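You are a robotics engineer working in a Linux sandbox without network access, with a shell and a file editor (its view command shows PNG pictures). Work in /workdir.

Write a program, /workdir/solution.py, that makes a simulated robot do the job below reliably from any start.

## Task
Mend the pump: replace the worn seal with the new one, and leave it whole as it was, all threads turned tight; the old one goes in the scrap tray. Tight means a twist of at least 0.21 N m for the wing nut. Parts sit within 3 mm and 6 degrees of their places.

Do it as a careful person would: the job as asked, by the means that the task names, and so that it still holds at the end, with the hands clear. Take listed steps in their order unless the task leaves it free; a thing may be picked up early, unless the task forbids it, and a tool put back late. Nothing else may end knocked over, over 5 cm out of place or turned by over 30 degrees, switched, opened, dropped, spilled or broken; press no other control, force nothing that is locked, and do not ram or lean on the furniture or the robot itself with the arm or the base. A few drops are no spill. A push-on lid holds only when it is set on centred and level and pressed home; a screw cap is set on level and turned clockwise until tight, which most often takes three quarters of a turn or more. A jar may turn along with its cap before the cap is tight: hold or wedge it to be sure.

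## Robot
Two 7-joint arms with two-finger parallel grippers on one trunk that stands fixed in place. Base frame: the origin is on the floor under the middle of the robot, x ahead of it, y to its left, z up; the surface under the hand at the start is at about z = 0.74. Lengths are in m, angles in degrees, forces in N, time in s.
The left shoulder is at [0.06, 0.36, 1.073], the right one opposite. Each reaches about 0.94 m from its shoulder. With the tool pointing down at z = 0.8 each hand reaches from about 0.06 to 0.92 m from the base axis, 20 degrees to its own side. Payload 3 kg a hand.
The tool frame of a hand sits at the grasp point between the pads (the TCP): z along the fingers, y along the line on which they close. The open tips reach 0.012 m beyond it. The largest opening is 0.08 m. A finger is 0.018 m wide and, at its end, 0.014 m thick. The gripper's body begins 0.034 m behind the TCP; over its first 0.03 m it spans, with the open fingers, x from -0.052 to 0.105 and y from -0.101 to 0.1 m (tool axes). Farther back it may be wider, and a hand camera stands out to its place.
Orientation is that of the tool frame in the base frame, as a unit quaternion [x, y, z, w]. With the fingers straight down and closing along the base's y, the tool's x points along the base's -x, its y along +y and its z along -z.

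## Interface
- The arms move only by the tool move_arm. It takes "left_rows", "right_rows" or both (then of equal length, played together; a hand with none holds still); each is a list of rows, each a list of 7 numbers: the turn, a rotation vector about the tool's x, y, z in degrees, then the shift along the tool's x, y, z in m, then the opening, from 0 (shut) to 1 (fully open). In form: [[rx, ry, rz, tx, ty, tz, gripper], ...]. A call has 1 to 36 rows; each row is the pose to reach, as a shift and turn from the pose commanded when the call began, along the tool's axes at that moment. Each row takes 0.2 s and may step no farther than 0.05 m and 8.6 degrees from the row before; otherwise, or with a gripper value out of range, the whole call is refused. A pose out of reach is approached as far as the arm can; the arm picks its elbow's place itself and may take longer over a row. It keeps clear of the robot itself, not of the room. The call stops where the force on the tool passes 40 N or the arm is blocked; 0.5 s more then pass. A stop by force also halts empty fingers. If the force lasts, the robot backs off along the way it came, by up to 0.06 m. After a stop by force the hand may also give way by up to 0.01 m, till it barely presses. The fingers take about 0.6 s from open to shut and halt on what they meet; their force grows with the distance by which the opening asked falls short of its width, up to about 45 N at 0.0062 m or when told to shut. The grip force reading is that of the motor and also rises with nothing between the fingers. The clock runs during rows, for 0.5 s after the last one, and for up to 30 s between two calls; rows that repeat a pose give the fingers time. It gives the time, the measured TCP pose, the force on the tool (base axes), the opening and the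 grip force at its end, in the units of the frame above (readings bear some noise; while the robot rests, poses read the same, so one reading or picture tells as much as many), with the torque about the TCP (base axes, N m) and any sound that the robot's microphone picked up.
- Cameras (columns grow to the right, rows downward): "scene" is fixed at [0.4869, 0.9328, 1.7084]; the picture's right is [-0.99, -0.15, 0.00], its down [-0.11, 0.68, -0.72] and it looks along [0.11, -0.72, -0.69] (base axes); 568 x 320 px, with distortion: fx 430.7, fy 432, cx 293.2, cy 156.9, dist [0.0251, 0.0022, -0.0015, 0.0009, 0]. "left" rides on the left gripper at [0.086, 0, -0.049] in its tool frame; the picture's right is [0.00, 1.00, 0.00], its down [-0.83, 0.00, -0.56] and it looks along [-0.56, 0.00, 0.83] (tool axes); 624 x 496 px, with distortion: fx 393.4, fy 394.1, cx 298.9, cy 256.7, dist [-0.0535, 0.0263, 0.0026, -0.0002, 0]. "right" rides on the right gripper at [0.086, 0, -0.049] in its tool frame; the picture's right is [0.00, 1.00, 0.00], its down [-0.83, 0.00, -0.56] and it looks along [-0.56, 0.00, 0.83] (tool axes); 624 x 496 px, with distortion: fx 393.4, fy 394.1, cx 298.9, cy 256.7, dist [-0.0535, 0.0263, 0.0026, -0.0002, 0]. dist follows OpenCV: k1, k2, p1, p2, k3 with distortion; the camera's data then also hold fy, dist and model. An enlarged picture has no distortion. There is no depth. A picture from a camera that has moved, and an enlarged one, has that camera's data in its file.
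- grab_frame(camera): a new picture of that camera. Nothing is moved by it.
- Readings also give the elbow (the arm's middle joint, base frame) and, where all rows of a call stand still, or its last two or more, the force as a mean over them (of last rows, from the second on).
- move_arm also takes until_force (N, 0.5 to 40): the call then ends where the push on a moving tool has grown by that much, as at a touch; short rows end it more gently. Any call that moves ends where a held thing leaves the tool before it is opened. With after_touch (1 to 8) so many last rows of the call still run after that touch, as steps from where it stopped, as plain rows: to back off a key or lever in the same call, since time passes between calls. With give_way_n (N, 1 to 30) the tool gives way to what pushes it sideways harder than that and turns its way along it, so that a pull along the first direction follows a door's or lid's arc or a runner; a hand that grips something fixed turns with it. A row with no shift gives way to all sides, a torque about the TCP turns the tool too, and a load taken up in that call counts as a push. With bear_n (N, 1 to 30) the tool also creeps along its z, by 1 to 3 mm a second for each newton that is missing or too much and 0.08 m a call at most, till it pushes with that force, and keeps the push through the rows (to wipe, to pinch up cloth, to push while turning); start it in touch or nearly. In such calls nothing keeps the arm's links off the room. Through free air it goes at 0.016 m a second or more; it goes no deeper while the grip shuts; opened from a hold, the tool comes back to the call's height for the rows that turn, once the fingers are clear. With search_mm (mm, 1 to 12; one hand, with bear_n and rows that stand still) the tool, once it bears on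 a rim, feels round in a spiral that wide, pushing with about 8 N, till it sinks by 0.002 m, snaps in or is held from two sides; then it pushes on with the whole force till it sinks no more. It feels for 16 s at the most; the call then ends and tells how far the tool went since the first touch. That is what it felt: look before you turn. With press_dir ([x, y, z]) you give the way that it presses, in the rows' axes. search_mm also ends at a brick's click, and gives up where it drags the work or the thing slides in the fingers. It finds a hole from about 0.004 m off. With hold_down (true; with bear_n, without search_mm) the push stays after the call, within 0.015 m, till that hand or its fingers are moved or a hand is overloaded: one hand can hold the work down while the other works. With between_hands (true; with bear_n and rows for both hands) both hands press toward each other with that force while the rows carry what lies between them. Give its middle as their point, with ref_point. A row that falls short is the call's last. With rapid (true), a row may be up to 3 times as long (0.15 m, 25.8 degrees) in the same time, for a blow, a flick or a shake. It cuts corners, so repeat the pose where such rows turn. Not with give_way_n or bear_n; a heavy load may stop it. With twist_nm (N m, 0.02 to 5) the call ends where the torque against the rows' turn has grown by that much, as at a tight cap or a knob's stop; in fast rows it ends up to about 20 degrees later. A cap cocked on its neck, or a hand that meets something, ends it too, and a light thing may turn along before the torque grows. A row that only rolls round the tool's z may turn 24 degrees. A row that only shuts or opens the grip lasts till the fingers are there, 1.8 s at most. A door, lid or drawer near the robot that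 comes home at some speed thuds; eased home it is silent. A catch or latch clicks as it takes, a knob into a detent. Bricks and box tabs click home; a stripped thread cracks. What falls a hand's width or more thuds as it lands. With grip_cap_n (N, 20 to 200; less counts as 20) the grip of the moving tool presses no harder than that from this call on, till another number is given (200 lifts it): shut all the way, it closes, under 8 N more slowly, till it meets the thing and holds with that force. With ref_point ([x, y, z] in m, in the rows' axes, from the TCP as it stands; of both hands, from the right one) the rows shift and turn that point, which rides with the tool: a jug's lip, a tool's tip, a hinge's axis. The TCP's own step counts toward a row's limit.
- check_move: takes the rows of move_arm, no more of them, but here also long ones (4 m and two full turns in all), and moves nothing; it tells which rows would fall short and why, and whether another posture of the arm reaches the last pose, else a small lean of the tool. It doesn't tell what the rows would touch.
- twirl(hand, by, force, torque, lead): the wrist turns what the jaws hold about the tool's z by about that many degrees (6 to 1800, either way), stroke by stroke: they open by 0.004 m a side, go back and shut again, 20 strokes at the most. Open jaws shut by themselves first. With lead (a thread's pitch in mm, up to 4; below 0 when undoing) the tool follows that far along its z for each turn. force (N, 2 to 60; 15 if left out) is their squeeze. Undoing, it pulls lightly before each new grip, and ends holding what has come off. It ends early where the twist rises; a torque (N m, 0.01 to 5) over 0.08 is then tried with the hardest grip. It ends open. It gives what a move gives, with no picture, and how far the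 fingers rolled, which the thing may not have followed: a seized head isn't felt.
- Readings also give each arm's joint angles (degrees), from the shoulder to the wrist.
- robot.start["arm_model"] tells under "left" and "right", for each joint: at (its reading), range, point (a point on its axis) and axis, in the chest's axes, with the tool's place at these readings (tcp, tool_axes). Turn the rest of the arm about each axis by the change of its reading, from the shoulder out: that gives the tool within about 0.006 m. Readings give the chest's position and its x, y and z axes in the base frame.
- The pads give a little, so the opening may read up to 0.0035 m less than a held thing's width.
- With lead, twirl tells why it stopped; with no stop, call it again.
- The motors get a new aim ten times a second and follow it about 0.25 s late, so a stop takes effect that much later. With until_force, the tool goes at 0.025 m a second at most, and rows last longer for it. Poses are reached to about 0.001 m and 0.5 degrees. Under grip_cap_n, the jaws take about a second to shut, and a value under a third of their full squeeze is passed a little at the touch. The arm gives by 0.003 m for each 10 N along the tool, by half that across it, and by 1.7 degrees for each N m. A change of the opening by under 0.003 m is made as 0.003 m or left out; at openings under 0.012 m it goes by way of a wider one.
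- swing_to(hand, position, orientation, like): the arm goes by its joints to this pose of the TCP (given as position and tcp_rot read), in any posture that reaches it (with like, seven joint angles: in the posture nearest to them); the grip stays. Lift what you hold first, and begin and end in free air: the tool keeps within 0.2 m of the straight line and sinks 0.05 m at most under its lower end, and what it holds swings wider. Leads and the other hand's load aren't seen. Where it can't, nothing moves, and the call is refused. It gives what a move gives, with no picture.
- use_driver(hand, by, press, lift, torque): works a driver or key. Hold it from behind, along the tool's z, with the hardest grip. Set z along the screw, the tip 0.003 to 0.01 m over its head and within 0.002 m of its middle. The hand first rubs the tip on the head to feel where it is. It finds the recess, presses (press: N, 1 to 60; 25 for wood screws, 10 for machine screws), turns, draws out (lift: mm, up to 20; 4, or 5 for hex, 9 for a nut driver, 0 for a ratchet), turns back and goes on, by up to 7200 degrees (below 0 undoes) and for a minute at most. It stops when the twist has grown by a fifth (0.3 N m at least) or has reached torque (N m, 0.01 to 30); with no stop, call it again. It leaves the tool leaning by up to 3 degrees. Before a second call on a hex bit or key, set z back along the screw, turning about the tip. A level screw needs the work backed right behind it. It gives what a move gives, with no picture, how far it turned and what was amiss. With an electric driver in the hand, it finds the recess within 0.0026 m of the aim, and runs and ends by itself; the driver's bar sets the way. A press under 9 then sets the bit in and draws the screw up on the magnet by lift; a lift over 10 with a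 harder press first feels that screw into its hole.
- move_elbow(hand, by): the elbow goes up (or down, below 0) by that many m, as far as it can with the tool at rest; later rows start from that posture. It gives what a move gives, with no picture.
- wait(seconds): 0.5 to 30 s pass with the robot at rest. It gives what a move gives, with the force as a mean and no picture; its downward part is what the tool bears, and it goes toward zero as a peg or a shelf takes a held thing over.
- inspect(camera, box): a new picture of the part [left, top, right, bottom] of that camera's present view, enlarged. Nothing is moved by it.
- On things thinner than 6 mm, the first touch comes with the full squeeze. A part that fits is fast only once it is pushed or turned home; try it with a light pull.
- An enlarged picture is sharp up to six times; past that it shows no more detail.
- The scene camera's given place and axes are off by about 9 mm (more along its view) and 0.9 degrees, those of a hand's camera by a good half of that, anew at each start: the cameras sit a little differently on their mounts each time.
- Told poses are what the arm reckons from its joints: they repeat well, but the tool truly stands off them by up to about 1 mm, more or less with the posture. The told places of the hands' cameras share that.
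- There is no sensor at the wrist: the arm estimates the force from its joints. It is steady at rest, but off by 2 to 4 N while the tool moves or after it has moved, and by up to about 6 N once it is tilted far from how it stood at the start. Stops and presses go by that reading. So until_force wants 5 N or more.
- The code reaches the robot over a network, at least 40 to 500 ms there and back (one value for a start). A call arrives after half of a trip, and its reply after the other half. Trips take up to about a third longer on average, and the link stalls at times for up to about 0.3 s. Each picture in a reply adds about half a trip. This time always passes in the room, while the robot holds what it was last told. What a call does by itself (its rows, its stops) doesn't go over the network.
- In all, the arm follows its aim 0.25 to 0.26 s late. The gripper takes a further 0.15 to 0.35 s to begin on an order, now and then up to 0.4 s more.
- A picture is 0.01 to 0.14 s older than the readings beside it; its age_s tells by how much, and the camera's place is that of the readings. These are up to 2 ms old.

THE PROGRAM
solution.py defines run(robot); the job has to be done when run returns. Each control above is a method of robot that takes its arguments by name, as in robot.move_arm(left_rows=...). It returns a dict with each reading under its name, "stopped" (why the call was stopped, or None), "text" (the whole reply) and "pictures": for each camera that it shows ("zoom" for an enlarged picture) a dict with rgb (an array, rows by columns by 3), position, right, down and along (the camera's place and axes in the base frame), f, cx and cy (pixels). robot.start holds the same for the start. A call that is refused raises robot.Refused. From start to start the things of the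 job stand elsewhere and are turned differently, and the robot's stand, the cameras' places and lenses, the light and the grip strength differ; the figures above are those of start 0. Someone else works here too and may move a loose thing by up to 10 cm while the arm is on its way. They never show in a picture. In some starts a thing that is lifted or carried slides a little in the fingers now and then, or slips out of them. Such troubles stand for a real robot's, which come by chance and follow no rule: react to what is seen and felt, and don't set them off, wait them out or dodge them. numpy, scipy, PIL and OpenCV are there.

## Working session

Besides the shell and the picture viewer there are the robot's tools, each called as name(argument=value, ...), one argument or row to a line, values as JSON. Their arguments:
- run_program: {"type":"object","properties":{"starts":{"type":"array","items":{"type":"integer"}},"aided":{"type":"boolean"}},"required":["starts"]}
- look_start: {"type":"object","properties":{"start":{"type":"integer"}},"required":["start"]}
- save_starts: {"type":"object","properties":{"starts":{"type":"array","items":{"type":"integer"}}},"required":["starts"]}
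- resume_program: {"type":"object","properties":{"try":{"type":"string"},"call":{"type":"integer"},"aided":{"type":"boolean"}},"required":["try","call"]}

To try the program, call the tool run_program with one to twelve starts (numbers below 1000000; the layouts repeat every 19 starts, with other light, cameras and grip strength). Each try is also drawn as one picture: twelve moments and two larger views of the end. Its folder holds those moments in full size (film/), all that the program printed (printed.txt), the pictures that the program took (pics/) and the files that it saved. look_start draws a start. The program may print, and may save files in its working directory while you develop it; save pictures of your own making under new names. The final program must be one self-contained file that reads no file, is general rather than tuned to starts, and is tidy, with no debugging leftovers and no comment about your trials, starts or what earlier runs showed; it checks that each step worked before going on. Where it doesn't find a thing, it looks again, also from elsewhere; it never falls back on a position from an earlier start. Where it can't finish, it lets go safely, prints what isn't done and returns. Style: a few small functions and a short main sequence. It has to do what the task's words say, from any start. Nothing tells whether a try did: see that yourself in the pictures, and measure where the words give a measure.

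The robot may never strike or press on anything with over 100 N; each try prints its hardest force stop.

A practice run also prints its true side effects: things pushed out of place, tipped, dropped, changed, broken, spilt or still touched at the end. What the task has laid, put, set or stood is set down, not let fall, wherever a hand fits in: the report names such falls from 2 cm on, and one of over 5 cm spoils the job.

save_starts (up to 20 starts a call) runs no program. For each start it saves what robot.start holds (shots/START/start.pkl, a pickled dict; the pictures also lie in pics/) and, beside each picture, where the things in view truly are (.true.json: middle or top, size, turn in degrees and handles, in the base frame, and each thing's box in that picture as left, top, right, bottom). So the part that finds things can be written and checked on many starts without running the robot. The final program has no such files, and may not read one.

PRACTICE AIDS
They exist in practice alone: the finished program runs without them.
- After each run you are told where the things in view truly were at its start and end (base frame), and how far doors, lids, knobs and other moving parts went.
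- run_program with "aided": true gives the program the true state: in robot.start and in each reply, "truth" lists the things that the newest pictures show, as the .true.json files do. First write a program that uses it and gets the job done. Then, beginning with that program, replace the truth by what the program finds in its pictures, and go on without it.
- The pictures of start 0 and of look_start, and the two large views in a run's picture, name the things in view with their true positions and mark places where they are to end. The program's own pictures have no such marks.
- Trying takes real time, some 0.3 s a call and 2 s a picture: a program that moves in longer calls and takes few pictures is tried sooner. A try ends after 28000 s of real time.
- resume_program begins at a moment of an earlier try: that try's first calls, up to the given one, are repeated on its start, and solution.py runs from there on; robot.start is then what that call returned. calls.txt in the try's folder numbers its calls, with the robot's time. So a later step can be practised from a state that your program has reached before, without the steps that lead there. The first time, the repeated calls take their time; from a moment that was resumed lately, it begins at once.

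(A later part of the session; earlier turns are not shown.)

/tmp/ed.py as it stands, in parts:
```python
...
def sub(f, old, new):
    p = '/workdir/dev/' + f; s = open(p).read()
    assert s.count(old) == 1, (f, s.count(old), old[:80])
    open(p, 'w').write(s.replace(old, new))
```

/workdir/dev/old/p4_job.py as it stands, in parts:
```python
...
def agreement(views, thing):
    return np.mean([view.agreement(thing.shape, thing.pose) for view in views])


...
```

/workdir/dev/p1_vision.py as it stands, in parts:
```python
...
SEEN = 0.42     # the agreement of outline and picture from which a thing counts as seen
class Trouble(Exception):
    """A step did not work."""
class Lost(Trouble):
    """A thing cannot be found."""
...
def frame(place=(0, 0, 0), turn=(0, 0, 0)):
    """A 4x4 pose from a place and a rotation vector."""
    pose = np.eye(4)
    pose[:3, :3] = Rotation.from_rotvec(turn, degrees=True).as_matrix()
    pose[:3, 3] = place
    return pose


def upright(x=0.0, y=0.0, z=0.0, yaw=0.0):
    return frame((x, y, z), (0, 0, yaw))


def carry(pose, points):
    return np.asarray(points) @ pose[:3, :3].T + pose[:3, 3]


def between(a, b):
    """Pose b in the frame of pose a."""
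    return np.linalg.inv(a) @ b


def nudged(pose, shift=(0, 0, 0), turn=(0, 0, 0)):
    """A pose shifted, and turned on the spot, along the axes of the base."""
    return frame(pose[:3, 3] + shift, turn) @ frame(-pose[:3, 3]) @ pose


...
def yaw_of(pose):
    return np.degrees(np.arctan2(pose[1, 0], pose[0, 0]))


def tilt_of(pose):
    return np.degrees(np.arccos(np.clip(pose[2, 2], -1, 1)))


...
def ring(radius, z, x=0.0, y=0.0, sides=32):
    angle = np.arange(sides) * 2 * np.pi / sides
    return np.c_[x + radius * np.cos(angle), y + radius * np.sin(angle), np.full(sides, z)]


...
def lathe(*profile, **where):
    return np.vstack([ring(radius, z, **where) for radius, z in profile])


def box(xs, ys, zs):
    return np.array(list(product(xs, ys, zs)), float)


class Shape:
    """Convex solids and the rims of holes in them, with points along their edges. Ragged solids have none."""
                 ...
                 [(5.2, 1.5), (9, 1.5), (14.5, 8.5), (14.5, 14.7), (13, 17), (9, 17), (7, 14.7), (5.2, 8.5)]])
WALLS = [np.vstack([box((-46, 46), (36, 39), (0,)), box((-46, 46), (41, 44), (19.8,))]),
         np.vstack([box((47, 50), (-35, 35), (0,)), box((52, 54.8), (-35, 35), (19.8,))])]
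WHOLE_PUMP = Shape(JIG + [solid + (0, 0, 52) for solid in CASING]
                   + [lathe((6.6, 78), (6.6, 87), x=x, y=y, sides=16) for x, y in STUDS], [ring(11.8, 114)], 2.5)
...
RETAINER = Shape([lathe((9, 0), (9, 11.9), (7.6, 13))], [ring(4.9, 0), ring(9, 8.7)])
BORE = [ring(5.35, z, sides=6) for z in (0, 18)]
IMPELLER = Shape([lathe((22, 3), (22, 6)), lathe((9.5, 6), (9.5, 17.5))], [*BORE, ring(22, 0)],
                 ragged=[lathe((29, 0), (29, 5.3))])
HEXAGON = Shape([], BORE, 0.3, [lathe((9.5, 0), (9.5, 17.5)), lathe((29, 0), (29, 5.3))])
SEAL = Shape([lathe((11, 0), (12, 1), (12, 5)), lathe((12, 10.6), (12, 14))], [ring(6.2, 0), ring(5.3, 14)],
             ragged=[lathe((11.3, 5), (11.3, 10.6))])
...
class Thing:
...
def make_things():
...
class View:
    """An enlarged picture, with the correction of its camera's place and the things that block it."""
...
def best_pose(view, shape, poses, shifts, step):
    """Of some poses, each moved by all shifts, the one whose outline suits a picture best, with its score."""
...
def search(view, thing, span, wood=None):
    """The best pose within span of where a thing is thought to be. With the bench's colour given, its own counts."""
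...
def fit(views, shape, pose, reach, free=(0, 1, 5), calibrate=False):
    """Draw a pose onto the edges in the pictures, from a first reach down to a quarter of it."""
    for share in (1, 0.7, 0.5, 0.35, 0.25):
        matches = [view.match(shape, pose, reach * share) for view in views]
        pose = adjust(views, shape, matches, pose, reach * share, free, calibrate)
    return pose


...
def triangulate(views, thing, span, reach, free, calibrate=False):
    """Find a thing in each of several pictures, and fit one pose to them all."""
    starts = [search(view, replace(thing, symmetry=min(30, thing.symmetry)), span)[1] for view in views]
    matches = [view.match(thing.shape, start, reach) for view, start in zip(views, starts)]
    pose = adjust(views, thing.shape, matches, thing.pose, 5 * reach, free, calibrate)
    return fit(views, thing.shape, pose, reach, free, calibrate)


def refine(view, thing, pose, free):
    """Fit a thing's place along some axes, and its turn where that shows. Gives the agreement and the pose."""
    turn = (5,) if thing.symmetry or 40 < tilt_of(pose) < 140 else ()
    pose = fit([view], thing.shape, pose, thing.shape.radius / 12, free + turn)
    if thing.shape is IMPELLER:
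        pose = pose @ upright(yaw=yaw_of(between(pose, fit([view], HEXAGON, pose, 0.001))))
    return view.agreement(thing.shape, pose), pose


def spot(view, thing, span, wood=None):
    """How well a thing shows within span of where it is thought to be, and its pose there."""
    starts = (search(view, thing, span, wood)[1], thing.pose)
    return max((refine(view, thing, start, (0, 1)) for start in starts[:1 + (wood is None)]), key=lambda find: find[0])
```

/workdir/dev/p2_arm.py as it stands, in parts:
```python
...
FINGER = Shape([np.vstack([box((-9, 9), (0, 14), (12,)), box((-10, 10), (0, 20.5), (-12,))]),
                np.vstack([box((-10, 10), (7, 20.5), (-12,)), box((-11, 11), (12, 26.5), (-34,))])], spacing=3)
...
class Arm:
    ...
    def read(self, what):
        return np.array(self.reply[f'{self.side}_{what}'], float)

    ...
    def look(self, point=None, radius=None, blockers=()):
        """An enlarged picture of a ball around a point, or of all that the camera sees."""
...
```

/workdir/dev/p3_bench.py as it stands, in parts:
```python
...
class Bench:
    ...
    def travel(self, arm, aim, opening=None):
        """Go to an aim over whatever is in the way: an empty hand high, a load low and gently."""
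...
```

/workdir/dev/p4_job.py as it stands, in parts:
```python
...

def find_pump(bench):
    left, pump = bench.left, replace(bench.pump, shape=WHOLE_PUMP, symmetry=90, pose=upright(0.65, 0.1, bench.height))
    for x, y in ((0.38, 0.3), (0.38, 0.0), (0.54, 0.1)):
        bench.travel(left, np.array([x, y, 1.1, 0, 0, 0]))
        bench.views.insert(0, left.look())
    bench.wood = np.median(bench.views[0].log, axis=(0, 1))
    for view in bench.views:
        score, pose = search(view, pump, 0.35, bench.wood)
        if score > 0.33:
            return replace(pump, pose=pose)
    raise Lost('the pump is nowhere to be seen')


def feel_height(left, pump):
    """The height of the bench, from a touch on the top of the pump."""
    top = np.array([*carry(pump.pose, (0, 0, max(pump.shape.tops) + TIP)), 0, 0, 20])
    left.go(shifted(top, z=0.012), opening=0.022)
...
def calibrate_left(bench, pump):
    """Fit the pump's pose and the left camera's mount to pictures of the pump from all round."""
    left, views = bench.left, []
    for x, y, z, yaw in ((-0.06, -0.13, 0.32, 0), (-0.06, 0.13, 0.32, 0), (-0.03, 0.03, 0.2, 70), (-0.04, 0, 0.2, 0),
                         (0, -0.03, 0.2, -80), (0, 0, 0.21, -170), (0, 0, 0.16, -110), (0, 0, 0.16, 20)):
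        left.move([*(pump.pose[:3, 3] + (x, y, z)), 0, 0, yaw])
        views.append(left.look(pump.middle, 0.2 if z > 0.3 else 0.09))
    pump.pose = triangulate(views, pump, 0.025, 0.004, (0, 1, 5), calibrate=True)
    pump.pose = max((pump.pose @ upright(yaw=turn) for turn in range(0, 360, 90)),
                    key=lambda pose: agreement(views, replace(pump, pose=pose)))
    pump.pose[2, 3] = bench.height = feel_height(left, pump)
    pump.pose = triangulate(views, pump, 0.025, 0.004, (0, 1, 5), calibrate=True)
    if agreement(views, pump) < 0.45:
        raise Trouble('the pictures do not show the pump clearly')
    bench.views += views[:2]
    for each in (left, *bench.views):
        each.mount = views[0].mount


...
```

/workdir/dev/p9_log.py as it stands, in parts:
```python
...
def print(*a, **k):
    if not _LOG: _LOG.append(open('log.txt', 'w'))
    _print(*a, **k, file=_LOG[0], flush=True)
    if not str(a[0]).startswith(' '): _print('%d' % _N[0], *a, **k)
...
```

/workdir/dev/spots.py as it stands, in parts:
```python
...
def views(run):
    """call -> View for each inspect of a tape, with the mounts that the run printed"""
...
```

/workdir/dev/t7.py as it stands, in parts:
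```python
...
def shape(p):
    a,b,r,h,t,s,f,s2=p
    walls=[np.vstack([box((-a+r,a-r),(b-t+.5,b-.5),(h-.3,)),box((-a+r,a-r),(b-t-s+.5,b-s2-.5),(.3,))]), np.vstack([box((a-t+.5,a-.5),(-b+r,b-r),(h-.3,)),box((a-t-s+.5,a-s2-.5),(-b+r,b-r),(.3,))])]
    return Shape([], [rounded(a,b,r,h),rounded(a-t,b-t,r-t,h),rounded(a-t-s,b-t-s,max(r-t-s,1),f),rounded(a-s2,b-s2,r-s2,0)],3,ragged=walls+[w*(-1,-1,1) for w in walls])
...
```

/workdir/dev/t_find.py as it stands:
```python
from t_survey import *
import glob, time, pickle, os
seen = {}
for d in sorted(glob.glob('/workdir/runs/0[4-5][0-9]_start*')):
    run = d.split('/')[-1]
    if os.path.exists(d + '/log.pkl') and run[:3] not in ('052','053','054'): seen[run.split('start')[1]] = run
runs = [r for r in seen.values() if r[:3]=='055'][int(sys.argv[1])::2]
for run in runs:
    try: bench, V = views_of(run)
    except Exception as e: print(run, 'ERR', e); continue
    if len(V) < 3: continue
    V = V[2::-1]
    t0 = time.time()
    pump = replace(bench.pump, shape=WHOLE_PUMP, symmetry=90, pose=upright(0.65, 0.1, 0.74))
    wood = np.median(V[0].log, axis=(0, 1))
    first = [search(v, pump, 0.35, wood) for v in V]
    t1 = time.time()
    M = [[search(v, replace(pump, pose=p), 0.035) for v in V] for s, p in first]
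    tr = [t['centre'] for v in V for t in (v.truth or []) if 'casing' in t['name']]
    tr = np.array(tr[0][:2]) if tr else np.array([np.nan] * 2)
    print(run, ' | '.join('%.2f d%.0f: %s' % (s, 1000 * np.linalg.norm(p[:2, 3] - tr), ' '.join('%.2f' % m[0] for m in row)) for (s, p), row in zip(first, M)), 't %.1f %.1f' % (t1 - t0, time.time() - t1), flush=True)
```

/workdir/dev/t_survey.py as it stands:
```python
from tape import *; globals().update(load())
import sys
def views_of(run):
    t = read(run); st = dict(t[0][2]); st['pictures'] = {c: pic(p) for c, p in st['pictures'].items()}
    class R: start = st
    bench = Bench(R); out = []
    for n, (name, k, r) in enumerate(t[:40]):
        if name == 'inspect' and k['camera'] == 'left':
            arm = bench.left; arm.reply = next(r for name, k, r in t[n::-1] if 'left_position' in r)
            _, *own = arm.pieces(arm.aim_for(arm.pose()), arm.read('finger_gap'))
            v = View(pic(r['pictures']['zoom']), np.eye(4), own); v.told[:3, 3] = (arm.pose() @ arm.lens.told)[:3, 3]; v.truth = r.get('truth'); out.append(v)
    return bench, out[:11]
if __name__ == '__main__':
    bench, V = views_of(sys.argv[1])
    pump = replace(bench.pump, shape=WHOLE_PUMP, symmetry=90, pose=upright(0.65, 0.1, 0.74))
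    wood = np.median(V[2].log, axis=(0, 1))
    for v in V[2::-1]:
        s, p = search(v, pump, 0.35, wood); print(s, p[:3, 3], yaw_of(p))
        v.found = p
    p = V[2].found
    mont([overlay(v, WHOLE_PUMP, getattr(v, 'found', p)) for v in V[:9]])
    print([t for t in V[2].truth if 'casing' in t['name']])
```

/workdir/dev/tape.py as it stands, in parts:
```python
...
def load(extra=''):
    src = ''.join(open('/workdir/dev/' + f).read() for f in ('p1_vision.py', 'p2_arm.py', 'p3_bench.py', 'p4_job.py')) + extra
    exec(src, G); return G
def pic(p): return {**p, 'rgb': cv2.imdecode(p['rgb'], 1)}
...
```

```bash
cd /workdir/dev; sed -i "s/^runs = .*/runs = [r for r in seen.values() if r[:3]=='055'][int(sys.argv[1])::2]/" t_find.py; (OMP_NUM_THREADS=1 timeout 560 python3 t_find.py 0 > /tmp/f0.txt 2>&1 &) ; OMP_NUM_THREADS=1 timeout 560 python3 t_find.py 1 > /tmp/f1.txt 2>&1; sleep 15; cat /tmp/f0.txt /tmp/f1.txt | sort
```

```text
055_start450 0.48 d7: 0.53 0.51 0.56 | 0.46 d2: 0.51 0.52 0.55 | 0.55 d11: 0.54 0.49 0.56 t 24.9 4.1
055_start451 0.46 d9: 0.51 0.52 0.53 | 0.45 d14: 0.48 0.55 0.54 | 0.52 d9: 0.51 0.52 0.53 t 16.1 6.3
055_start452 0.47 d2: 0.48 0.54 0.47 | 0.45 d7: 0.49 0.54 0.49 | 0.44 d12: 0.49 0.53 0.47 t 18.2 5.1
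055_start453 0.49 d2: 0.55 0.55 0.54 | 0.50 d2: 0.55 0.55 0.54 | 0.45 d11: 0.52 0.54 0.57 t 17.1 5.0
055_start454 0.38 d257: 0.27 0.30 0.11 | 0.42 d10: 0.50 0.45 0.37 | 0.35 d24: 0.49 0.47 0.36 t 19.6 6.2
055_start455 0.44 d11: 0.47 0.54 0.48 | 0.50 d7: 0.49 0.54 0.50 | 0.44 d2: 0.48 0.53 0.48 t 16.7 4.6
055_start456 0.45 d6: 0.50 0.53 0.56 | 0.51 d6: 0.50 0.53 0.56 | 0.49 d11: 0.51 0.53 0.55 t 18.0 4.1
055_start457 0.46 d3: 0.52 0.51 0.48 | 0.45 d9: 0.52 0.54 0.48 | 0.41 d3: 0.52 0.51 0.48 t 15.3 6.0
055_start458 0.46 d9: 0.54 0.57 0.54 | 0.51 d9: 0.54 0.57 0.54 | 0.46 d11: 0.55 0.54 0.56 t 12.7 4.1
055_start459 0.43 d10: 0.50 0.53 0.50 | 0.46 d12: 0.51 0.55 0.50 | 0.44 d12: 0.51 0.55 0.50 t 16.3 4.2
055_start460 0.49 d2: 0.52 0.56 0.51 | 0.48 d2: 0.52 0.56 0.51 | 0.50 d2: 0.52 0.56 0.51 t 17.0 6.3
055_start461 0.47 d2: 0.54 0.55 0.48 | 0.46 d14: 0.51 0.55 0.51 | 0.49 d9: 0.52 0.55 0.48 t 21.5 6.3
```

```bash
cd /workdir/dev; mkdir -p old/v55; cp p[1-4]*.py old/v55/; cat > /tmp/e.py <<'EOF'
exec(open('/tmp/ed.py').read())
sub('p4_job.py', '''def find_pump(bench):
    left, pump = bench.left, replace(bench.pump, shape=WHOLE_PUMP, symmetry=90, pose=upright(0.65, 0.1, bench.height))
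    for x, y in ((0.38, 0.3), (0.38, 0.0), (0.54, 0.1)):
        bench.travel(left, np.array([x, y, 1.1, 0, 0, 0]))
        bench.views.insert(0, left.look())
    bench.wood = np.median(bench.views[0].log, axis=(0, 1))
    for view in bench.views:
        score, pose = search(view, pump, 0.35, bench.wood)
        if score > 0.33:
            return replace(pump, pose=pose)
    raise Lost('the pump is nowhere to be seen')
''', '''def find_pump(bench):
    """The pump, as pictures from three places agree on it: a drawing on the leaflet may pass for it in one."""
    left, pump = bench.left, replace(bench.pump, shape=WHOLE_PUMP, symmetry=90, pose=upright(0.65, 0.1, bench.height))
    for places in (((0.38, 0.3), (0.38, 0.0), (0.54, 0.1)), ((0.48, -0.08), (0.48, 0.28), (0.46, 0.1))):
        bench.views = []
        for x, y in places:
            bench.travel(left, np.array([x, y, 1.1, 0, 0, 0]))
            bench.views.insert(0, left.look())
        bench.wood = np.median(bench.views[0].log, axis=(0, 1))
        for view in bench.views:
            find = replace(pump, pose=search(view, pump, 0.35, bench.wood)[1])
            scores, poses = zip(*(search(each, find, 0.035) for each in bench.views))
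            if np.mean(scores) > 0.33:
                return replace(pump, pose=poses[0])
    raise Lost('the pump is nowhere to be seen')
''')
sub('p4_job.py', '''    pump.pose[2, 3] = bench.height = feel_height(left, pump)
    pump.pose = triangulate(views, pump, 0.025, 0.004, (0, 1, 5), calibrate=True)
    if agreement(views, pump) < 0.45:
        raise Trouble('the pictures do not show the pump clearly')
''', '''    if agreement(views, pump) < SEEN:
        raise Trouble('the pictures do not show the pump clearly')
    pump.pose[2, 3] = bench.height = feel_height(left, pump)
    pump.pose = triangulate(views, pump, 0.025, 0.004, (0, 1, 5), calibrate=True)
''')
EOF
python3 /tmp/e.py; cat /tmp/ed.py; grep -h "spot \(leaflet\|tray\|new seal\) span 0.330" /workdir/runs/055_*/log.txt | awk '{print $3,$4,$5,$6,$7,$8,$9,$10,$11,$12,$13,$14}' | head -120
```

```text
import sys
def sub(f, old, new):
    p = '/workdir/dev/' + f; s = open(p).read()
    assert s.count(old) == 1, (f, s.count(old), old[:80])
    open(p, 'w').write(s.replace(old, new))
leaflet span 0.330 agree 0.94 [0.7577 0.1339 0.7394] yaw 8.1 tilt 0
leaflet span 0.330 agree 0.44 [ 0.783 -0.0397 0.7394] yaw 8.2 tilt
leaflet span 0.330 agree 0.89 [0.7577 0.1359 0.7394] yaw 7.9 tilt 0
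tray span 0.330 agree 0.76 [ 0.6851 -0.19 0.7394] yaw -85.8 tilt
tray span 0.330 agree 0.80 [ 0.6869 -0.1896 0.7394] yaw 90.3 tilt
tray span 0.330 agree 0.27 [0.6267 0.0601 0.7394] yaw -86.4 tilt 0
new seal span 0.330 agree 0.83 [0.61 0.2144 0.7394] yaw 0.0 tilt
new seal span 0.330 agree 0.79 [0.6092 0.2131 0.7394] yaw 0.0 tilt
new seal span 0.330 agree 0.83 [0.6097 0.2138 0.7394] yaw 0.0 tilt
leaflet span 0.330 agree 0.89 [0.8096 0.1303 0.7396] yaw -1.4 tilt 0
leaflet span 0.330 agree 0.85 [0.8098 0.13 0.7396] yaw -1.3 tilt 0
leaflet span 0.330 agree 0.99 [0.8099 0.1323 0.7396] yaw -1.4 tilt 0
tray span 0.330 agree 0.77 [ 0.6861 -0.0892 0.7396] yaw 92.5 tilt
tray span 0.330 agree 0.79 [ 0.6874 -0.0886 0.7396] yaw 90.0 tilt
tray span 0.330 agree 0.27 [0.6246 0.1599 0.7396] yaw -88.8 tilt 0
new seal span 0.330 agree 0.82 [0.6074 0.0074 0.7396] yaw 0.0 tilt
new seal span 0.330 agree 0.88 [0.6072 0.0066 0.7396] yaw 0.0 tilt
new seal span 0.330 agree 0.41 [0.5609 0.2266 0.7396] yaw 0.0 tilt
leaflet span 0.330 agree 0.95 [0.8768 0.1581 0.7399] yaw 1.7 tilt 0
leaflet span 0.330 agree 0.99 [0.8764 0.1592 0.7399] yaw 1.7 tilt 0
leaflet span 0.330 agree 0.94 [0.8757 0.1598 0.7399] yaw 1.4 tilt 0
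tray span 0.330 agree 0.68 [ 0.7877 -0.1408 0.7399] yaw 89.9 tilt
tray span 0.330 agree 0.75 [ 0.7869 -0.1377 0.7399] yaw 90.1 tilt
tray span 0.330 agree 0.28 [0.7253 0.1096 0.7399] yaw -91.6 tilt 0
new seal span 0.330 agree 0.78 [ 0.8059 -0.003 0.7399] yaw 0.0
new seal span 0.330 agree 0.86 [ 0.8054 -0.0027 0.7399] yaw 0.0
new seal span 0.330 agree 0.82 [ 0.8052 -0.0025 0.7399] yaw 0.0
leaflet span 0.330 agree 0.95 [0.8701 0.0972 0.7396] yaw 1.5 tilt 0
leaflet span 0.330 agree 0.91 [0.8694 0.0961 0.7396] yaw 1.8 tilt 0
leaflet span 0.330 agree 0.93 [0.8691 0.0979 0.7396] yaw 1.2 tilt 0
tray span 0.330 agree 0.74 [ 0.7339 -0.1392 0.7396] yaw -90.2 tilt
tray span 0.330 agree 0.80 [ 0.7367 -0.1386 0.7396] yaw 89.8 tilt
tray span 0.330 agree 0.29 [0.6776 0.1104 0.7396] yaw -87.8 tilt 0
new seal span 0.330 agree 0.78 [ 0.7195 -0.0471 0.7396] yaw 0.0
new seal span 0.330 agree 0.82 [ 0.7192 -0.0467 0.7396] yaw 0.0
new seal span 0.330 agree 0.81 [ 0.7189 -0.0462 0.7396] yaw 0.0
leaflet span 0.330 agree 0.93 [0.7893 0.1657 0.7401] yaw 10.2 tilt 0
leaflet span 0.330 agree 0.98 [0.79 0.1651 0.7401] yaw 10.2 tilt 0
leaflet span 0.330 agree 0.92 [0.7888 0.1675 0.7401] yaw 10.0 tilt 0
tray span 0.330 agree 0.79 [ 0.6019 -0.0873 0.7401] yaw -87.4 tilt
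tray span 0.330 agree 0.79 [ 0.602 -0.093 0.7401] yaw -87.3 tilt
tray span 0.330 agree 0.15 [ 0.6171 -0.0397 0.7401] yaw 20.8 tilt
new seal span 0.330 agree 0.76 [0.7125 0.1614 0.7401] yaw 0.0 tilt
new seal span 0.330 agree 0.62 [0.7127 0.161 0.7401] yaw 0.0 tilt
new seal span 0.330 agree 0.79 [0.7124 0.1614 0.7401] yaw 0.0 tilt
leaflet span 0.330 agree 0.95 [0.84 0.1295 0.7397] yaw -11.6 tilt 0
leaflet span 0.330 agree 0.91 [0.8398 0.1291 0.7397] yaw -11.7 tilt 0
leaflet span 0.330 agree 0.98 [0.841 0.1314 0.7397] yaw -12.0 tilt 0
tray span 0.330 agree 0.77 [0.7213 0.0085 0.7397] yaw -88.0 tilt 0
tray span 0.330 agree 0.79 [0.7254 0.0071 0.7397] yaw -87.3 tilt 0
tray span 0.330 agree 0.64 [0.7193 0.0364 0.7397] yaw -83.7 tilt 0
new seal span 0.330 agree 0.80 [ 0.5712 -0.0647 0.7397] yaw 0.0
new seal span 0.330 agree 0.86 [ 0.5709 -0.0643 0.7397] yaw 0.0
new seal span 0.330 agree 0.42 [0.6112 0.2263 0.7397] yaw 0.0 tilt
leaflet span 0.330 agree 0.86 [0.9076 0.2237 0.74 ] yaw 12.1 tilt
leaflet span 0.330 agree 0.61 [0.8814 0.3258 0.74 ] yaw 15.1 tilt
leaflet span 0.330 agree 0.92 [0.9058 0.2255 0.74 ] yaw 11.9 tilt
tray span 0.330 agree 0.89 [0.6768 0.0275 0.74 ] yaw -43.8 tilt
tray span 0.330 agree 0.90 [0.6742 0.029 0.74 ] yaw -43.6 tilt
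tray span 0.330 agree 0.30 [0.6755 0.0579 0.74 ] yaw -44.1 tilt
new seal span 0.330 agree 0.77 [0.7449 0.2724 0.74 ] yaw 0.0
new seal span 0.330 agree 0.84 [0.7445 0.272 0.74 ] yaw 0.0
new seal span 0.330 agree 0.84 [0.7445 0.272 0.74 ] yaw 0.0
leaflet span 0.330 agree 0.96 [0.8071 0.1062 0.7398] yaw 5.1 tilt 0
leaflet span 0.330 agree 0.88 [0.8073 0.1051 0.7398] yaw 5.2 tilt 0
leaflet span 0.330 agree 0.33 [0.7836 0.3543 0.7398] yaw 5.8 tilt 0
tray span 0.330 agree 0.74 [ 0.686 -0.0391 0.7398] yaw 92.5 tilt
tray span 0.330 agree 0.80 [ 0.6869 -0.0388 0.7398] yaw -90.0 tilt
tray span 0.330 agree 0.18 [0.7196 0.0042 0.7398] yaw 18.8 tilt 0
new seal span 0.330 agree 0.83 [0.735 0.1654 0.7398] yaw 0.0 tilt
new seal span 0.330 agree 0.83 [0.7344 0.1652 0.7398] yaw 0.0 tilt
new seal span 0.330 agree 0.61 [0.7347 0.1658 0.7398] yaw 0.0 tilt
leaflet span 0.330 agree 0.93 [ 0.8645 -0.0088 0.7402] yaw -4.2 tilt
leaflet span 0.330 agree 0.88 [ 0.8639 -0.0112 0.7402] yaw -4.0 tilt
leaflet span 0.330 agree 0.31 [0.9265 0.4069 0.7402] yaw -4.5 tilt 0
tray span 0.330 agree 0.84 [ 0.5675 -0.0192 0.7402] yaw -32.7 tilt
tray span 0.330 agree 0.89 [ 0.5705 -0.0212 0.7402] yaw -32.5 tilt
tray span 0.330 agree 0.29 [0.5712 0.0056 0.7402] yaw -33.9 tilt 0
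new seal span 0.330 agree 0.76 [0.8143 0.093 0.7402] yaw 0.0 tilt
new seal span 0.330 agree 0.82 [0.8143 0.0923 0.7402] yaw 0.0 tilt
new seal span 0.330 agree 0.83 [0.8139 0.0926 0.7402] yaw 0.0 tilt
leaflet span 0.330 agree 0.89 [0.8002 0.1811 0.7398] yaw 0.9 tilt 0
leaflet span 0.330 agree 0.91 [0.8008 0.1809 0.7398] yaw 0.7 tilt 0
leaflet span 0.330 agree 0.89 [0.8007 0.1827 0.7398] yaw 0.5 tilt 0
tray span 0.330 agree 0.87 [0.5493 0.1194 0.7398] yaw 92.4 tilt 0
tray span 0.330 agree 0.87 [0.5487 0.117 0.7398] yaw -87.7 tilt 0
tray span 0.330 agree 0.75 [0.5483 0.123 0.7398] yaw 92.1 tilt 0
new seal span 0.330 agree 0.84 [ 0.6904 -0.0274 0.7398] yaw 0.0
new seal span 0.330 agree 0.88 [ 0.6909 -0.0278 0.7398] yaw 0.0
new seal span 0.330 agree 0.41 [0.6108 0.227 0.7398] yaw 0.0 tilt
leaflet span 0.330 agree 0.90 [0.7951 0.1155 0.7402] yaw -9.3 tilt 0
leaflet span 0.330 agree 0.83 [0.7982 0.1298 0.7402] yaw -9.4 tilt 0
leaflet span 0.330 agree 0.47 [0.9032 0.5292 0.7402] yaw -4.5 tilt 0
tray span 0.330 agree 0.80 [ 0.622 -0.0059 0.7402] yaw 46.0 tilt
tray span 0.330 agree 0.79 [ 0.6224 -0.0065 0.7402] yaw 45.8 tilt
tray span 0.330 agree 0.19 [0.6439 0.0371 0.7402] yaw 30.6 tilt 0
new seal span 0.330 agree 0.91 [0.5106 0.1584 0.7402] yaw 0.0 tilt
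new seal span 0.330 agree 0.88 [0.5115 0.1584 0.7402] yaw 0.0 tilt
new seal span 0.330 agree 0.85 [0.5117 0.1594 0.7402] yaw 0.0 tilt
```

```bash
cd /workdir/dev; cat > t_vane.py <<'EOF'
from tape import *; G = load(); globals().update(G)
import pickle, sys, time
D = pickle.load(open('/tmp/imp.pkl', 'rb'))
def mk(d):
    v = View(pic(d['rgb']), d['mount'], [Thing('finger', FINGER, pose=p) for p in d['fingers']]); v.told = d['told']; return v
VANES = [carry(upright(yaw=turn), [(23, 0, 0), (29, 0, 0), (29, 0, 6), (23, 0, 6)]) for turn in range(0, 360, 10)]
def model(sp=1.0, vs=VANES):
    return Shape([lathe((22, 3), (22, 6)), lathe((9.5, 6), (9.5, 17.5))], [*BORE, ring(22, 0), *vs], sp, ragged=[lathe((29, 0), (29, 5.9))])
NEW = model()
def refine2(view, shape, pose, free):
    pose = fit([view], shape, pose, shape.radius / 12, free + (5,))
    pose = max((pose @ upright(yaw=turn) for turn in range(-30, 30, 10)), key=lambda each: view.agreement(HEXAGON, fit([view], HEXAGON, each, 0.001, (0, 1))))
    return view.agreement(shape, pose), pose
if __name__ == '__main__':
    rng = np.random.default_rng(0)
    for o in [o for o in D if o[0] == 'spot'][int(sys.argv[1])::4]:
        v = mk(o[6]); th = make_things()['impeller']
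        th.pose = nudged(o[3], (*rng.uniform(-.003, .003, 2), 0), (0, 0, rng.uniform(-30, 30)))
        t0 = time.time(); a0, p0 = spot(v, th, 0.008); t1 = time.time()
        th.shape = NEW
        starts = (search(v, th, 0.008)[1], th.pose)
        a1, p1 = max((refine2(v, NEW, s, (0, 1)) for s in starts), key=lambda f: f[0])
        e = lambda p: (yaw_of(p) - o[5] - 90 + 30) % 60 - 30
        print(o[1], o[2], 'z %.3f old %.2f dyaw %5.1f | new %.2f dyaw %5.1f | dpos' % (o[3][2, 3], a0, e(p0), a1, e(p1)), ((p1 - p0)[:2, 3] * 1000).round(2), 't %.1f %.1f' % (t1 - t0, time.time() - t1), flush=True)
EOF
(OMP_NUM_THREADS=1 timeout 560 python3 t_vane.py 0 > /tmp/f0.txt 2>&1 &) ; OMP_NUM_THREADS=1 timeout 560 python3 t_vane.py 1 > /tmp/f1.txt 2>&1; sleep 8; cat /tmp/f0.txt /tmp/f1.txt | sort
```

```text
042_start400 139 z 0.803 old 0.54 dyaw  -0.6 | new 0.63 dyaw   1.2 | dpos [ 0.14 -0.09] t 0.7 1.6
042_start400 152 z 0.740 old 0.60 dyaw   0.1 | new 0.64 dyaw   1.6 | dpos [ 0.12 -0.05] t 0.6 1.4
042_start401 142 z 0.803 old 0.58 dyaw  -0.3 | new 0.60 dyaw  -0.1 | dpos [-0.2   0.29] t 0.7 2.0
042_start401 155 z 0.740 old 0.65 dyaw   0.3 | new 0.60 dyaw   0.7 | dpos [-0.27  0.15] t 0.4 1.4
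042_start402 142 z 0.802 old 0.60 dyaw   0.2 | new 0.69 dyaw   1.4 | dpos [ 0.1  -0.04] t 0.6 1.8
042_start402 155 z 0.739 old 0.68 dyaw   0.1 | new 0.69 dyaw   1.3 | dpos [ 0.07 -0.03] t 0.4 1.3
042_start403 142 z 0.803 old 0.61 dyaw  -0.3 | new 0.69 dyaw   1.1 | dpos [ 0.09 -0.04] t 0.7 2.2
042_start403 155 z 0.740 old 0.65 dyaw  -0.1 | new 0.68 dyaw   0.8 | dpos [ 0.11 -0.02] t 0.5 1.3
042_start404 143 z 0.802 old 0.58 dyaw  -0.1 | new 0.63 dyaw  -1.2 | dpos [ 0.05 -0.02] t 0.7 2.1
042_start404 156 z 0.739 old 0.67 dyaw  -0.4 | new 0.63 dyaw  -1.5 | dpos [ 0.05 -0.01] t 0.4 1.3
042_start405 139 z 0.803 old 0.58 dyaw  -0.3 | new 0.67 dyaw   1.1 | dpos [ 0.12 -0.05] t 0.6 2.0
042_start405 152 z 0.740 old 0.61 dyaw   0.2 | new 0.63 dyaw  -1.1 | dpos [ 0.12 -0.03] t 0.5 1.4
042_start406 139 z 0.802 old 0.56 dyaw  -0.3 | new 0.63 dyaw   1.4 | dpos [ 0.13 -0.08] t 0.7 2.0
042_start406 152 z 0.739 old 0.63 dyaw  -0.3 | new 0.64 dyaw   1.1 | dpos [ 0.08 -0.05] t 0.4 1.4
042_start407 139 z 0.803 old 0.60 dyaw   0.1 | new 0.66 dyaw  -1.2 | dpos [ 0.15 -0.06] t 0.7 1.7
042_start407 152 z 0.740 old 0.64 dyaw   0.3 | new 0.62 dyaw   0.6 | dpos [-0.16  0.01] t 0.5 2.1
042_start408 142 z 0.803 old 0.53 dyaw  -0.5 | new 0.61 dyaw   1.4 | dpos [ 0.17 -0.11] t 0.4 1.3
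042_start408 155 z 0.740 old 0.56 dyaw  -0.1 | new 0.51 dyaw  -0.7 | dpos [-0.14  0.22] t 0.7 2.3
042_start409 139 z 0.803 old 0.55 dyaw  -0.3 | new 0.60 dyaw  -1.4 | dpos [ 0.1  -0.05] t 0.4 1.5
042_start409 152 z 0.740 old 0.60 dyaw  -0.4 | new 0.64 dyaw  -1.7 | dpos [ 0.04 -0.02] t 0.7 2.3
042_start410 140 z 0.803 old 0.58 dyaw  -0.0 | new 0.61 dyaw  -1.3 | dpos [ 0.12 -0.04] t 0.4 1.4
042_start410 153 z 0.740 old 0.63 dyaw  -0.2 | new 0.63 dyaw  -1.6 | dpos [ 0.09 -0.02] t 0.7 2.1
042_start411 139 z 0.803 old 0.58 dyaw  -0.0 | new 0.64 dyaw  -1.4 | dpos [ 0.1  -0.08] t 0.4 1.5
042_start411 152 z 0.740 old 0.66 dyaw  -0.3 | new 0.69 dyaw  -1.3 | dpos [0.02 0.01] t 0.5 1.3
047_start420 142 z 0.803 old 0.59 dyaw  -0.2 | new 0.67 dyaw   1.2 | dpos [ 0.14 -0.03] t 0.5 1.5
047_start420 155 z 0.740 old 0.65 dyaw   0.4 | new 0.68 dyaw   1.5 | dpos [ 0.15 -0.01] t 0.4 1.4
047_start421 143 z 0.803 old 0.56 dyaw  -0.2 | new 0.53 dyaw  -0.1 | dpos [-0.27  0.26] t 0.4 1.4
047_start421 156 z 0.740 old 0.62 dyaw   0.2 | new 0.57 dyaw   0.1 | dpos [-0.25  0.25] t 0.4 1.4
047_start422 153 z 0.803 old 0.60 dyaw  -0.3 | new 0.66 dyaw   1.2 | dpos [ 0.12 -0.04] t 0.4 1.4
047_start422 166 z 0.740 old 0.62 dyaw   0.1 | new 0.65 dyaw   1.4 | dpos [ 0.13 -0.03] t 0.4 1.8
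047_start423 144 z 0.803 old 0.55 dyaw   0.2 | new 0.63 dyaw   1.3 | dpos [ 0.14 -0.06] t 0.5 1.3
047_start423 158 z 0.740 old 0.59 dyaw  -0.2 | new 0.63 dyaw   1.0 | dpos [ 0.11 -0.06] t 0.6 1.3
047_start424 140 z 0.803 old 0.57 dyaw   0.3 | new 0.64 dyaw  -1.2 | dpos [ 0.14 -0.08] t 0.4 1.4
047_start424 154 z 0.740 old 0.60 dyaw  -0.6 | new 0.63 dyaw   0.9 | dpos [ 0.1  -0.04] t 0.5 1.4
047_start425 139 z 0.803 old 0.60 dyaw  -0.3 | new 0.64 dyaw  -1.2 | dpos [ 0.1  -0.06] t 0.4 1.3
047_start425 152 z 0.740 old 0.64 dyaw   0.3 | new 0.66 dyaw  -0.7 | dpos [-0.07  0.03] t 0.4 1.4
047_start426 139 z 0.803 old 0.58 dyaw   0.1 | new 0.65 dyaw   1.3 | dpos [ 0.13 -0.07] t 0.4 1.4
047_start426 152 z 0.740 old 0.61 dyaw  -0.4 | new 0.65 dyaw   1.0 | dpos [ 0.07 -0.06] t 0.4 1.4
047_start427 143 z 0.802 old 0.54 dyaw  -0.1 | new 0.61 dyaw  -0.9 | dpos [0.01 0.03] t 0.5 2.2
047_start427 156 z 0.740 old 0.60 dyaw  -0.3 | new 0.61 dyaw  -1.6 | dpos [0.08 0.  ] t 0.4 1.4
047_start428 140 z 0.803 old 0.55 dyaw  -0.2 | new 0.59 dyaw   0.7 | dpos [-0.12 -0.01] t 0.7 2.1
047_start428 153 z 0.740 old 0.62 dyaw   0.0 | new 0.65 dyaw   1.4 | dpos [ 0.14 -0.04] t 0.4 1.4
047_start429 139 z 0.803 old 0.60 dyaw  -0.0 | new 0.67 dyaw   1.2 | dpos [ 0.12 -0.02] t 0.4 1.3
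047_start429 152 z 0.740 old 0.65 dyaw   0.4 | new 0.67 dyaw   1.7 | dpos [ 0.1  -0.04] t 0.4 1.3
047_start430 139 z 0.803 old 0.61 dyaw  -0.3 | new 0.67 dyaw   1.2 | dpos [ 0.14 -0.01] t 0.4 1.3
047_start430 152 z 0.740 old 0.66 dyaw   0.2 | new 0.67 dyaw   1.4 | dpos [ 0.12 -0.01] t 0.4 1.3
047_start430 276 z 0.803 old 0.65 dyaw   0.1 | new 0.59 dyaw   0.7 | dpos [-0.12 -0.06] t 0.4 1.4
047_start431 139 z 0.803 old 0.60 dyaw  -0.2 | new 0.67 dyaw   1.2 | dpos [ 0.12 -0.06] t 0.4 1.3
047_start431 214 z 0.803 old 0.64 dyaw   0.3 | new 0.70 dyaw   1.4 | dpos [ 0.02 -0.03] t 0.5 1.4
055_start450 140 z 0.802 old 0.53 dyaw  -0.3 | new 0.63 dyaw   1.3 | dpos [ 0.1  -0.07] t 0.6 1.6
055_start450 215 z 0.802 old 0.54 dyaw   0.2 | new 0.52 dyaw   0.0 | dpos [-0.3   0.25] t 0.4 1.3
055_start451 142 z 0.803 old 0.56 dyaw  -0.2 | new 0.57 dyaw   0.7 | dpos [-0.14  0.01] t 0.4 1.3
055_start451 216 z 0.803 old 0.56 dyaw   0.0 | new 0.55 dyaw   0.6 | dpos [-0.15  0.02] t 0.4 1.3
055_start452 140 z 0.803 old 0.63 dyaw  -0.3 | new 0.70 dyaw   1.1 | dpos [ 0.09 -0.03] t 0.4 1.5
055_start452 224 z 0.803 old 0.64 dyaw  -0.5 | new 0.70 dyaw   0.8 | dpos [ 0.12 -0.02] t 0.4 1.3
055_start453 140 z 0.803 old 0.58 dyaw  -0.0 | new 0.65 dyaw   1.2 | dpos [ 0.11 -0.04] t 0.6 2.0
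055_start453 225 z 0.740 old 0.70 dyaw  -0.4 | new 0.69 dyaw   0.7 | dpos [ 0.01 -0.01] t 0.4 1.3
055_start453 242 z 0.740 old 0.65 dyaw  -0.4 | new 0.68 dyaw  -1.6 | dpos [ 0.03 -0.02] t 0.6 2.1
055_start455 155 z 0.740 old 0.63 dyaw  -0.1 | new 0.62 dyaw  -0.8 | dpos [-0.1   0.13] t 0.4 1.4
055_start455 198 z 0.740 old 0.62 dyaw  -0.0 | new 0.63 dyaw  -1.0 | dpos [-0.06  0.09] t 0.7 2.0
055_start457 139 z 0.803 old 0.60 dyaw  -0.4 | new 0.65 dyaw   1.3 | dpos [ 0.13 -0.04] t 0.4 1.3
055_start457 153 z 0.740 old 0.65 dyaw  -0.3 | new 0.67 dyaw   1.0 | dpos [ 0.11 -0.03] t 0.7 2.0
055_start458 145 z 0.803 old 0.59 dyaw  -0.0 | new 0.67 dyaw   1.1 | dpos [ 0.14 -0.06] t 0.4 1.3
055_start458 158 z 0.740 old 0.70 dyaw  -0.0 | new 0.68 dyaw   1.3 | dpos [ 0.15 -0.02] t 0.7 2.0
055_start459 143 z 0.803 old 0.56 dyaw  -0.2 | new 0.64 dyaw  -1.3 | dpos [ 0.15 -0.06] t 0.4 1.3
055_start459 156 z 0.740 old 0.62 dyaw  -0.0 | new 0.68 dyaw  -1.3 | dpos [ 0.11 -0.07] t 0.7 1.6
055_start460 142 z 0.803 old 0.59 dyaw  -0.2 | new 0.67 dyaw   1.3 | dpos [ 0.16 -0.06] t 0.4 1.3
055_start460 155 z 0.740 old 0.63 dyaw   0.3 | new 0.65 dyaw   1.6 | dpos [ 0.14 -0.03] t 0.4 1.5
055_start461 144 z 0.803 old 0.53 dyaw   0.2 | new 0.61 dyaw   1.5 | dpos [ 0.12 -0.08] t 0.4 1.3
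055_start461 157 z 0.740 old 0.60 dyaw   0.2 | new 0.63 dyaw   1.5 | dpos [ 0.1  -0.07] t 0.5 1.3
```

```bash
cd /workdir/dev; cat > t_vane2.py <<'EOF'
from t_vane import *
HUB = Shape([lathe((22, 3), (22, 6)), lathe((9.5, 6), (9.5, 17.5))], [*BORE, ring(22, 0)], 0.5, ragged=[lathe((29, 0), (29, 5.3))])
def two(t): return model(1.0, [carry(upright(yaw=turn), [(23, y, 0), (29, y, 0), (29, y, 6), (23, y, 6)]) for turn in range(0, 360, 10) for y in (-t, t)])
TWO = two(0.55)
def refA(view, shape, pose, free):
    pose = fit([view], shape, pose, shape.radius / 12, free + (5,)); a = view.agreement(shape, pose)
    bore = max((fit([view], HEXAGON, pose @ upright(yaw=turn), 0.001) for turn in range(-30, 30, 10)), key=lambda each: view.agreement(HEXAGON, each))
    return a, pose @ upright(yaw=yaw_of(between(pose, bore)))
def refB(view, shape, pose, free):
    pose = fit([view], shape, pose, shape.radius / 12, free + (5,)); a = view.agreement(shape, pose)
    return a, max((fit([view], HUB, pose @ upright(yaw=turn), 0.001, free + (5,)) for turn in range(-30, 30, 10)), key=lambda each: view.agreement(HUB, each))
rng = np.random.default_rng(0); out = []
for o in [o for o in D if o[0] == 'spot'][int(sys.argv[1])::4]:
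    v = mk(o[6]); th = make_things()['impeller']
    th.pose = nudged(o[3], (*rng.uniform(-.003, .003, 2), 0), (0, 0, rng.uniform(-30, 30)))
    a0, p0 = spot(v, th, 0.008)
    e = lambda p: (yaw_of(p) - o[5] - 90 + 30) % 60 - 30
    row = [(a0, e(p0), 0, 0, 0)]
    for shape, ref in ((NEW, refA), (TWO, refA), (NEW, refB)):
        th.shape = shape; t1 = time.time()
        a1, p1 = max((ref(v, shape, s, (0, 1)) for s in (search(v, th, 0.008)[1], th.pose)), key=lambda f: f[0])
        row.append((a1, e(p1), *((p1 - p0)[:2, 3] * 1000), time.time() - t1))
    out.append(row)
out = np.array(out); np.set_printoptions(precision=2, suppress=True)
print('mean\n', out.mean(0), '\nstd\n', out.std(0), '\nmin\n', out.min(0), '\nmax\n', out.max(0))
EOF
(OMP_NUM_THREADS=1 timeout 560 python3 t_vane2.py 0 > /tmp/f0.txt 2>&1 &) ; OMP_NUM_THREADS=1 timeout 560 python3 t_vane2.py 1 > /tmp/f1.txt 2>&1; sleep 15; cat /tmp/f0.txt /tmp/f1.txt
```

```text
mean
 [[ 0.62 -0.06  0.    0.    0.  ]
 [ 0.63 -0.03  0.05 -0.01  1.49]
 [ 0.65 -0.02  0.09 -0.03  1.61]
 [ 0.63  0.28 -0.02 -0.01  1.92]] 
std
 [[0.03 0.27 0.   0.   0.  ]
 [0.04 0.29 0.11 0.07 0.3 ]
 [0.05 0.42 0.09 0.06 0.33]
 [0.04 0.7  0.05 0.02 0.39]] 
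min
 [[ 0.53 -0.63  0.    0.    0.  ]
 [ 0.51 -0.56 -0.27 -0.07  1.19]
 [ 0.43 -0.55 -0.3  -0.08  1.28]
 [ 0.51 -1.31 -0.09 -0.09  1.53]] 
max
 [[0.7  0.45 0.   0.   0.  ]
 [0.7  0.4  0.15 0.25 2.14]
 [0.7  1.65 0.17 0.19 2.31]
 [0.7  1.37 0.21 0.03 2.74]]
```

```bash
cd /workdir/dev; cat /tmp/f0.txt | head -8; cat > /tmp/e.py <<'EOF'
exec(open('/tmp/ed.py').read())
sub('p1_vision.py', '''BORE = [ring(5.35, z, sides=6) for z in (0, 18)]
IMPELLER = Shape([lathe((22, 3), (22, 6)), lathe((9.5, 6), (9.5, 17.5))], [*BORE, ring(22, 0)],
                 ragged=[lathe((29, 0), (29, 5.3))])
HEXAGON = Shape([], BORE, 0.3, [lathe((9.5, 0), (9.5, 17.5)), lathe((29, 0), (29, 5.3))])
''', '''HUB = Shape(WHEEL, BORE, 0.5, [lathe((29, 0), (29, 5.3))])
IMPELLER = Shape(WHEEL, BORE + VANES, ragged=[lathe((29, 0), (29, 5.9))])
''')
sub('p1_vision.py', '''WALLS = [''', '''WHEEL = [lathe((22, 3), (22, 6)), lathe((9.5, 6), (9.5, 17.5))]
BORE = [ring(5.35, 0, sides=6), ring(5.35, 18, sides=6), ring(22, 0)]
VANES = [carry(upright(yaw=turn), [(23, 0, 0), (29, 0, 0), (29, 0, 6), (23, 0, 6)]) for turn in range(0, 360, 10)]
WALLS = [''')
sub('p1_vision.py', '''    turn = (5,) if thing.symmetry or 40 < tilt_of(pose) < 140 else ()
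    pose = fit([view], thing.shape, pose, thing.shape.radius / 12, free + turn)
    if thing.shape is IMPELLER:
        pose = pose @ upright(yaw=yaw_of(between(pose, fit([view], HEXAGON, pose, 0.001))))
    return view.agreement(thing.shape, pose), pose
''', '''    free += (5,) if thing.symmetry or 40 < tilt_of(pose) < 140 else ()
    pose = fit([view], thing.shape, pose, thing.shape.radius / 12, free)
    seen = view.agreement(thing.shape, pose)
    if thing.shape is IMPELLER:  # one vane is like the next: it takes the hexagonal bore to tell the turn
        fits = [fit([view], HUB, pose @ upright(yaw=turn), 0.001, free) for turn in range(-30, 30, 10)]
        pose = max(fits, key=lambda each: view.agreement(HUB, each))
    return seen, pose
''')
EOF
python3 /tmp/e.py; grep -n HEXAGON p*.py
cat > t_vane3.py <<'EOF'
from tape import *; G = load(); globals().update(G)
import pickle, sys, time
D = pickle.load(open('/tmp/imp.pkl', 'rb'))
def mk(d):
    v = View(pic(d['rgb']), d['mount'], [Thing('finger', FINGER, pose=p) for p in d['fingers']]); v.told = d['told']; return v
rng = np.random.default_rng(0)
for o in [o for o in D if o[0] == 'held']:
    v = mk(o[6]); tool = o[6]['tool']; th = make_things()['impeller']
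    v.told = between(tool, v.told); v.blockers = [replace(f, pose=between(tool, f.pose)) for f in v.blockers]
    p, yw, tl = o[3]
    old = frame(p) @ upright(yaw=yw) @ frame(turn=(180, 0, 0))
    hold = nudged(old, (0, *rng.uniform(-.0005, .0005, 2)), (0, 0, rng.uniform(-4, 4)))
    slides = box((0,), np.linspace(-0.001, 0.001, 5), np.linspace(-0.002, 0.008, 21))
    seen, h = refine(v, th, best_pose(v, th.shape, [hold], slides, 0.0005)[1], (1, 2))
    e = lambda q: (yaw_of(tool @ q) - o[5] - 90 + 30) % 60 - 30
    print(o[1], o[2], 'old %.2f dyaw %.1f new %.2f dyaw %.1f' % (o[4], e(old), seen, e(h)), ((h - old)[:3, 3] * 1000).round(2), tl)
EOF
python3 t_vane3.py
```

```text
mean
 [[ 0.58 -0.13  0.    0.    0.  ]
 [ 0.63 -0.16  0.05 -0.02  1.77]
 [ 0.67 -0.07  0.13 -0.06  1.89]
 [ 0.63 -0.18 -0.03 -0.01  2.21]] 
std
 [[0.04 0.24 0.   0.   0.  ]
 [0.04 0.26 0.13 0.09 0.52]
042_start400 189 old 0.55 dyaw 0.2 new 0.62 dyaw 0.4 [ 0.   -0.03 -0.02] 180.0
042_start401 192 old 0.61 dyaw 0.0 new 0.68 dyaw 0.2 [0.   0.   0.01] 180.0
042_start402 204 old 0.61 dyaw 0.2 new 0.62 dyaw -0.1 [ 0.   -0.03 -0.  ] 180.0
042_start403 192 old 0.64 dyaw -0.4 new 0.70 dyaw -2.5 [ 0.   -0.02 -0.02] 180.0
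042_start404 193 old 0.62 dyaw 0.0 new 0.64 dyaw 0.7 [ 0.   -0.08 -0.01] 180.0
042_start405 248 old 0.61 dyaw 0.1 new 0.60 dyaw -0.3 [ 0.    0.01 -0.04] 180.0
042_start406 203 old 0.61 dyaw -0.5 new 0.66 dyaw -0.5 [ 0.   -0.04  0.05] 180.0
042_start407 203 old 0.61 dyaw 0.0 new 0.62 dyaw -1.1 [ 0.    0.   -0.01] 180.0
042_start408 192 old 0.53 dyaw 0.0 new 0.56 dyaw -0.2 [ 0.   -0.08 -0.01] 180.0
042_start409 203 old 0.58 dyaw 0.1 new 0.56 dyaw 1.3 [ 0. -0. -0.] 180.0
042_start410 190 old 0.61 dyaw -0.2 new 0.65 dyaw -0.5 [ 0.   -0.01 -0.01] 180.0
042_start411 203 old 0.58 dyaw -0.1 new 0.64 dyaw 1.9 [ 0.   -0.05 -0.02] 180.0
047_start420 193 old 0.61 dyaw -0.1 new 0.60 dyaw 2.1 [ 0.   -0.01  0.05] 180.0
047_start421 206 old 0.60 dyaw -0.2 new 0.63 dyaw 0.1 [ 0.   -0.05 -0.03] 180.0
047_start422 226 old 0.59 dyaw -0.1 new 0.67 dyaw -0.1 [0.   0.04 0.02] 180.0
047_start423 196 old 0.63 dyaw -0.3 new 0.64 dyaw -2.3 [ 0.    0.05 -0.01] 180.0
047_start424 192 old 0.59 dyaw 0.4 new 0.65 dyaw 0.4 [ 0.   -0.01  0.06] 180.0
047_start425 204 old 0.60 dyaw 0.4 new 0.68 dyaw 0.4 [0.   0.01 0.06] 180.0
047_start426 204 old 0.57 dyaw 0.0 new 0.65 dyaw 0.2 [ 0.    0.01 -0.03] 180.0
047_start427 195 old 0.59 dyaw 0.3 new 0.59 dyaw 0.6 [0.   0.08 0.04] 180.0
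047_start428 205 old 0.56 dyaw 0.1 new 0.64 dyaw -2.4 [ 0.    0.02 -0.01] 180.0
047_start429 190 old 0.62 dyaw -0.5 new 0.65 dyaw 0.5 [ 0.   -0.05 -0.  ] 180.0
047_start430 269 old 0.66 dyaw -0.1 new 0.68 dyaw -3.1 [ 0.   -0.02  0.05] 180.0
047_start431 207 old 0.58 dyaw -0.3 new 0.63 dyaw 1.0 [ 0.   -0.02  0.01] 180.0
055_start450 208 old 0.60 dyaw -0.5 new 0.58 dyaw 2.2 [ 0.   -0.04 -0.02] 180.0
055_start451 209 old 0.62 dyaw -0.4 new 0.63 dyaw 2.1 [0.   0.06 0.06] 180.0
055_start452 217 old 0.62 dyaw -0.4 new 0.59 dyaw -1.2 [ 0.   -0.04  0.06] 180.0
055_start453 205 old 0.62 dyaw -0.1 new 0.65 dyaw 1.2 [ 0.   -0.02 -0.04] 180.0
055_start453 249 old 0.59 dyaw -0.2 new 0.65 dyaw 0.6 [ 0.   -0.02 -0.01] 180.0
055_start455 205 old 0.60 dyaw -0.4 new 0.57 dyaw -0.4 [ 0.    0.02 -0.04] 180.0
055_start457 191 old 0.61 dyaw 0.2 new 0.66 dyaw 0.5 [ 0.    0.01 -0.03] 180.0
055_start458 196 old 0.59 dyaw -0.7 new 0.63 dyaw 0.5 [ 0.   -0.02 -0.05] 180.0
055_start459 206 old 0.56 dyaw -0.4 new 0.58 dyaw -1.6 [0.   0.02 0.05] 180.0
055_start460 230 old 0.61 dyaw 0.0 new 0.66 dyaw 0.1 [ 0.   -0.03 -0.04] 180.0
055_start461 195 old 0.58 dyaw 0.1 new 0.62 dyaw 0.7 [ 0.   -0.05 -0.06] 180.0
```

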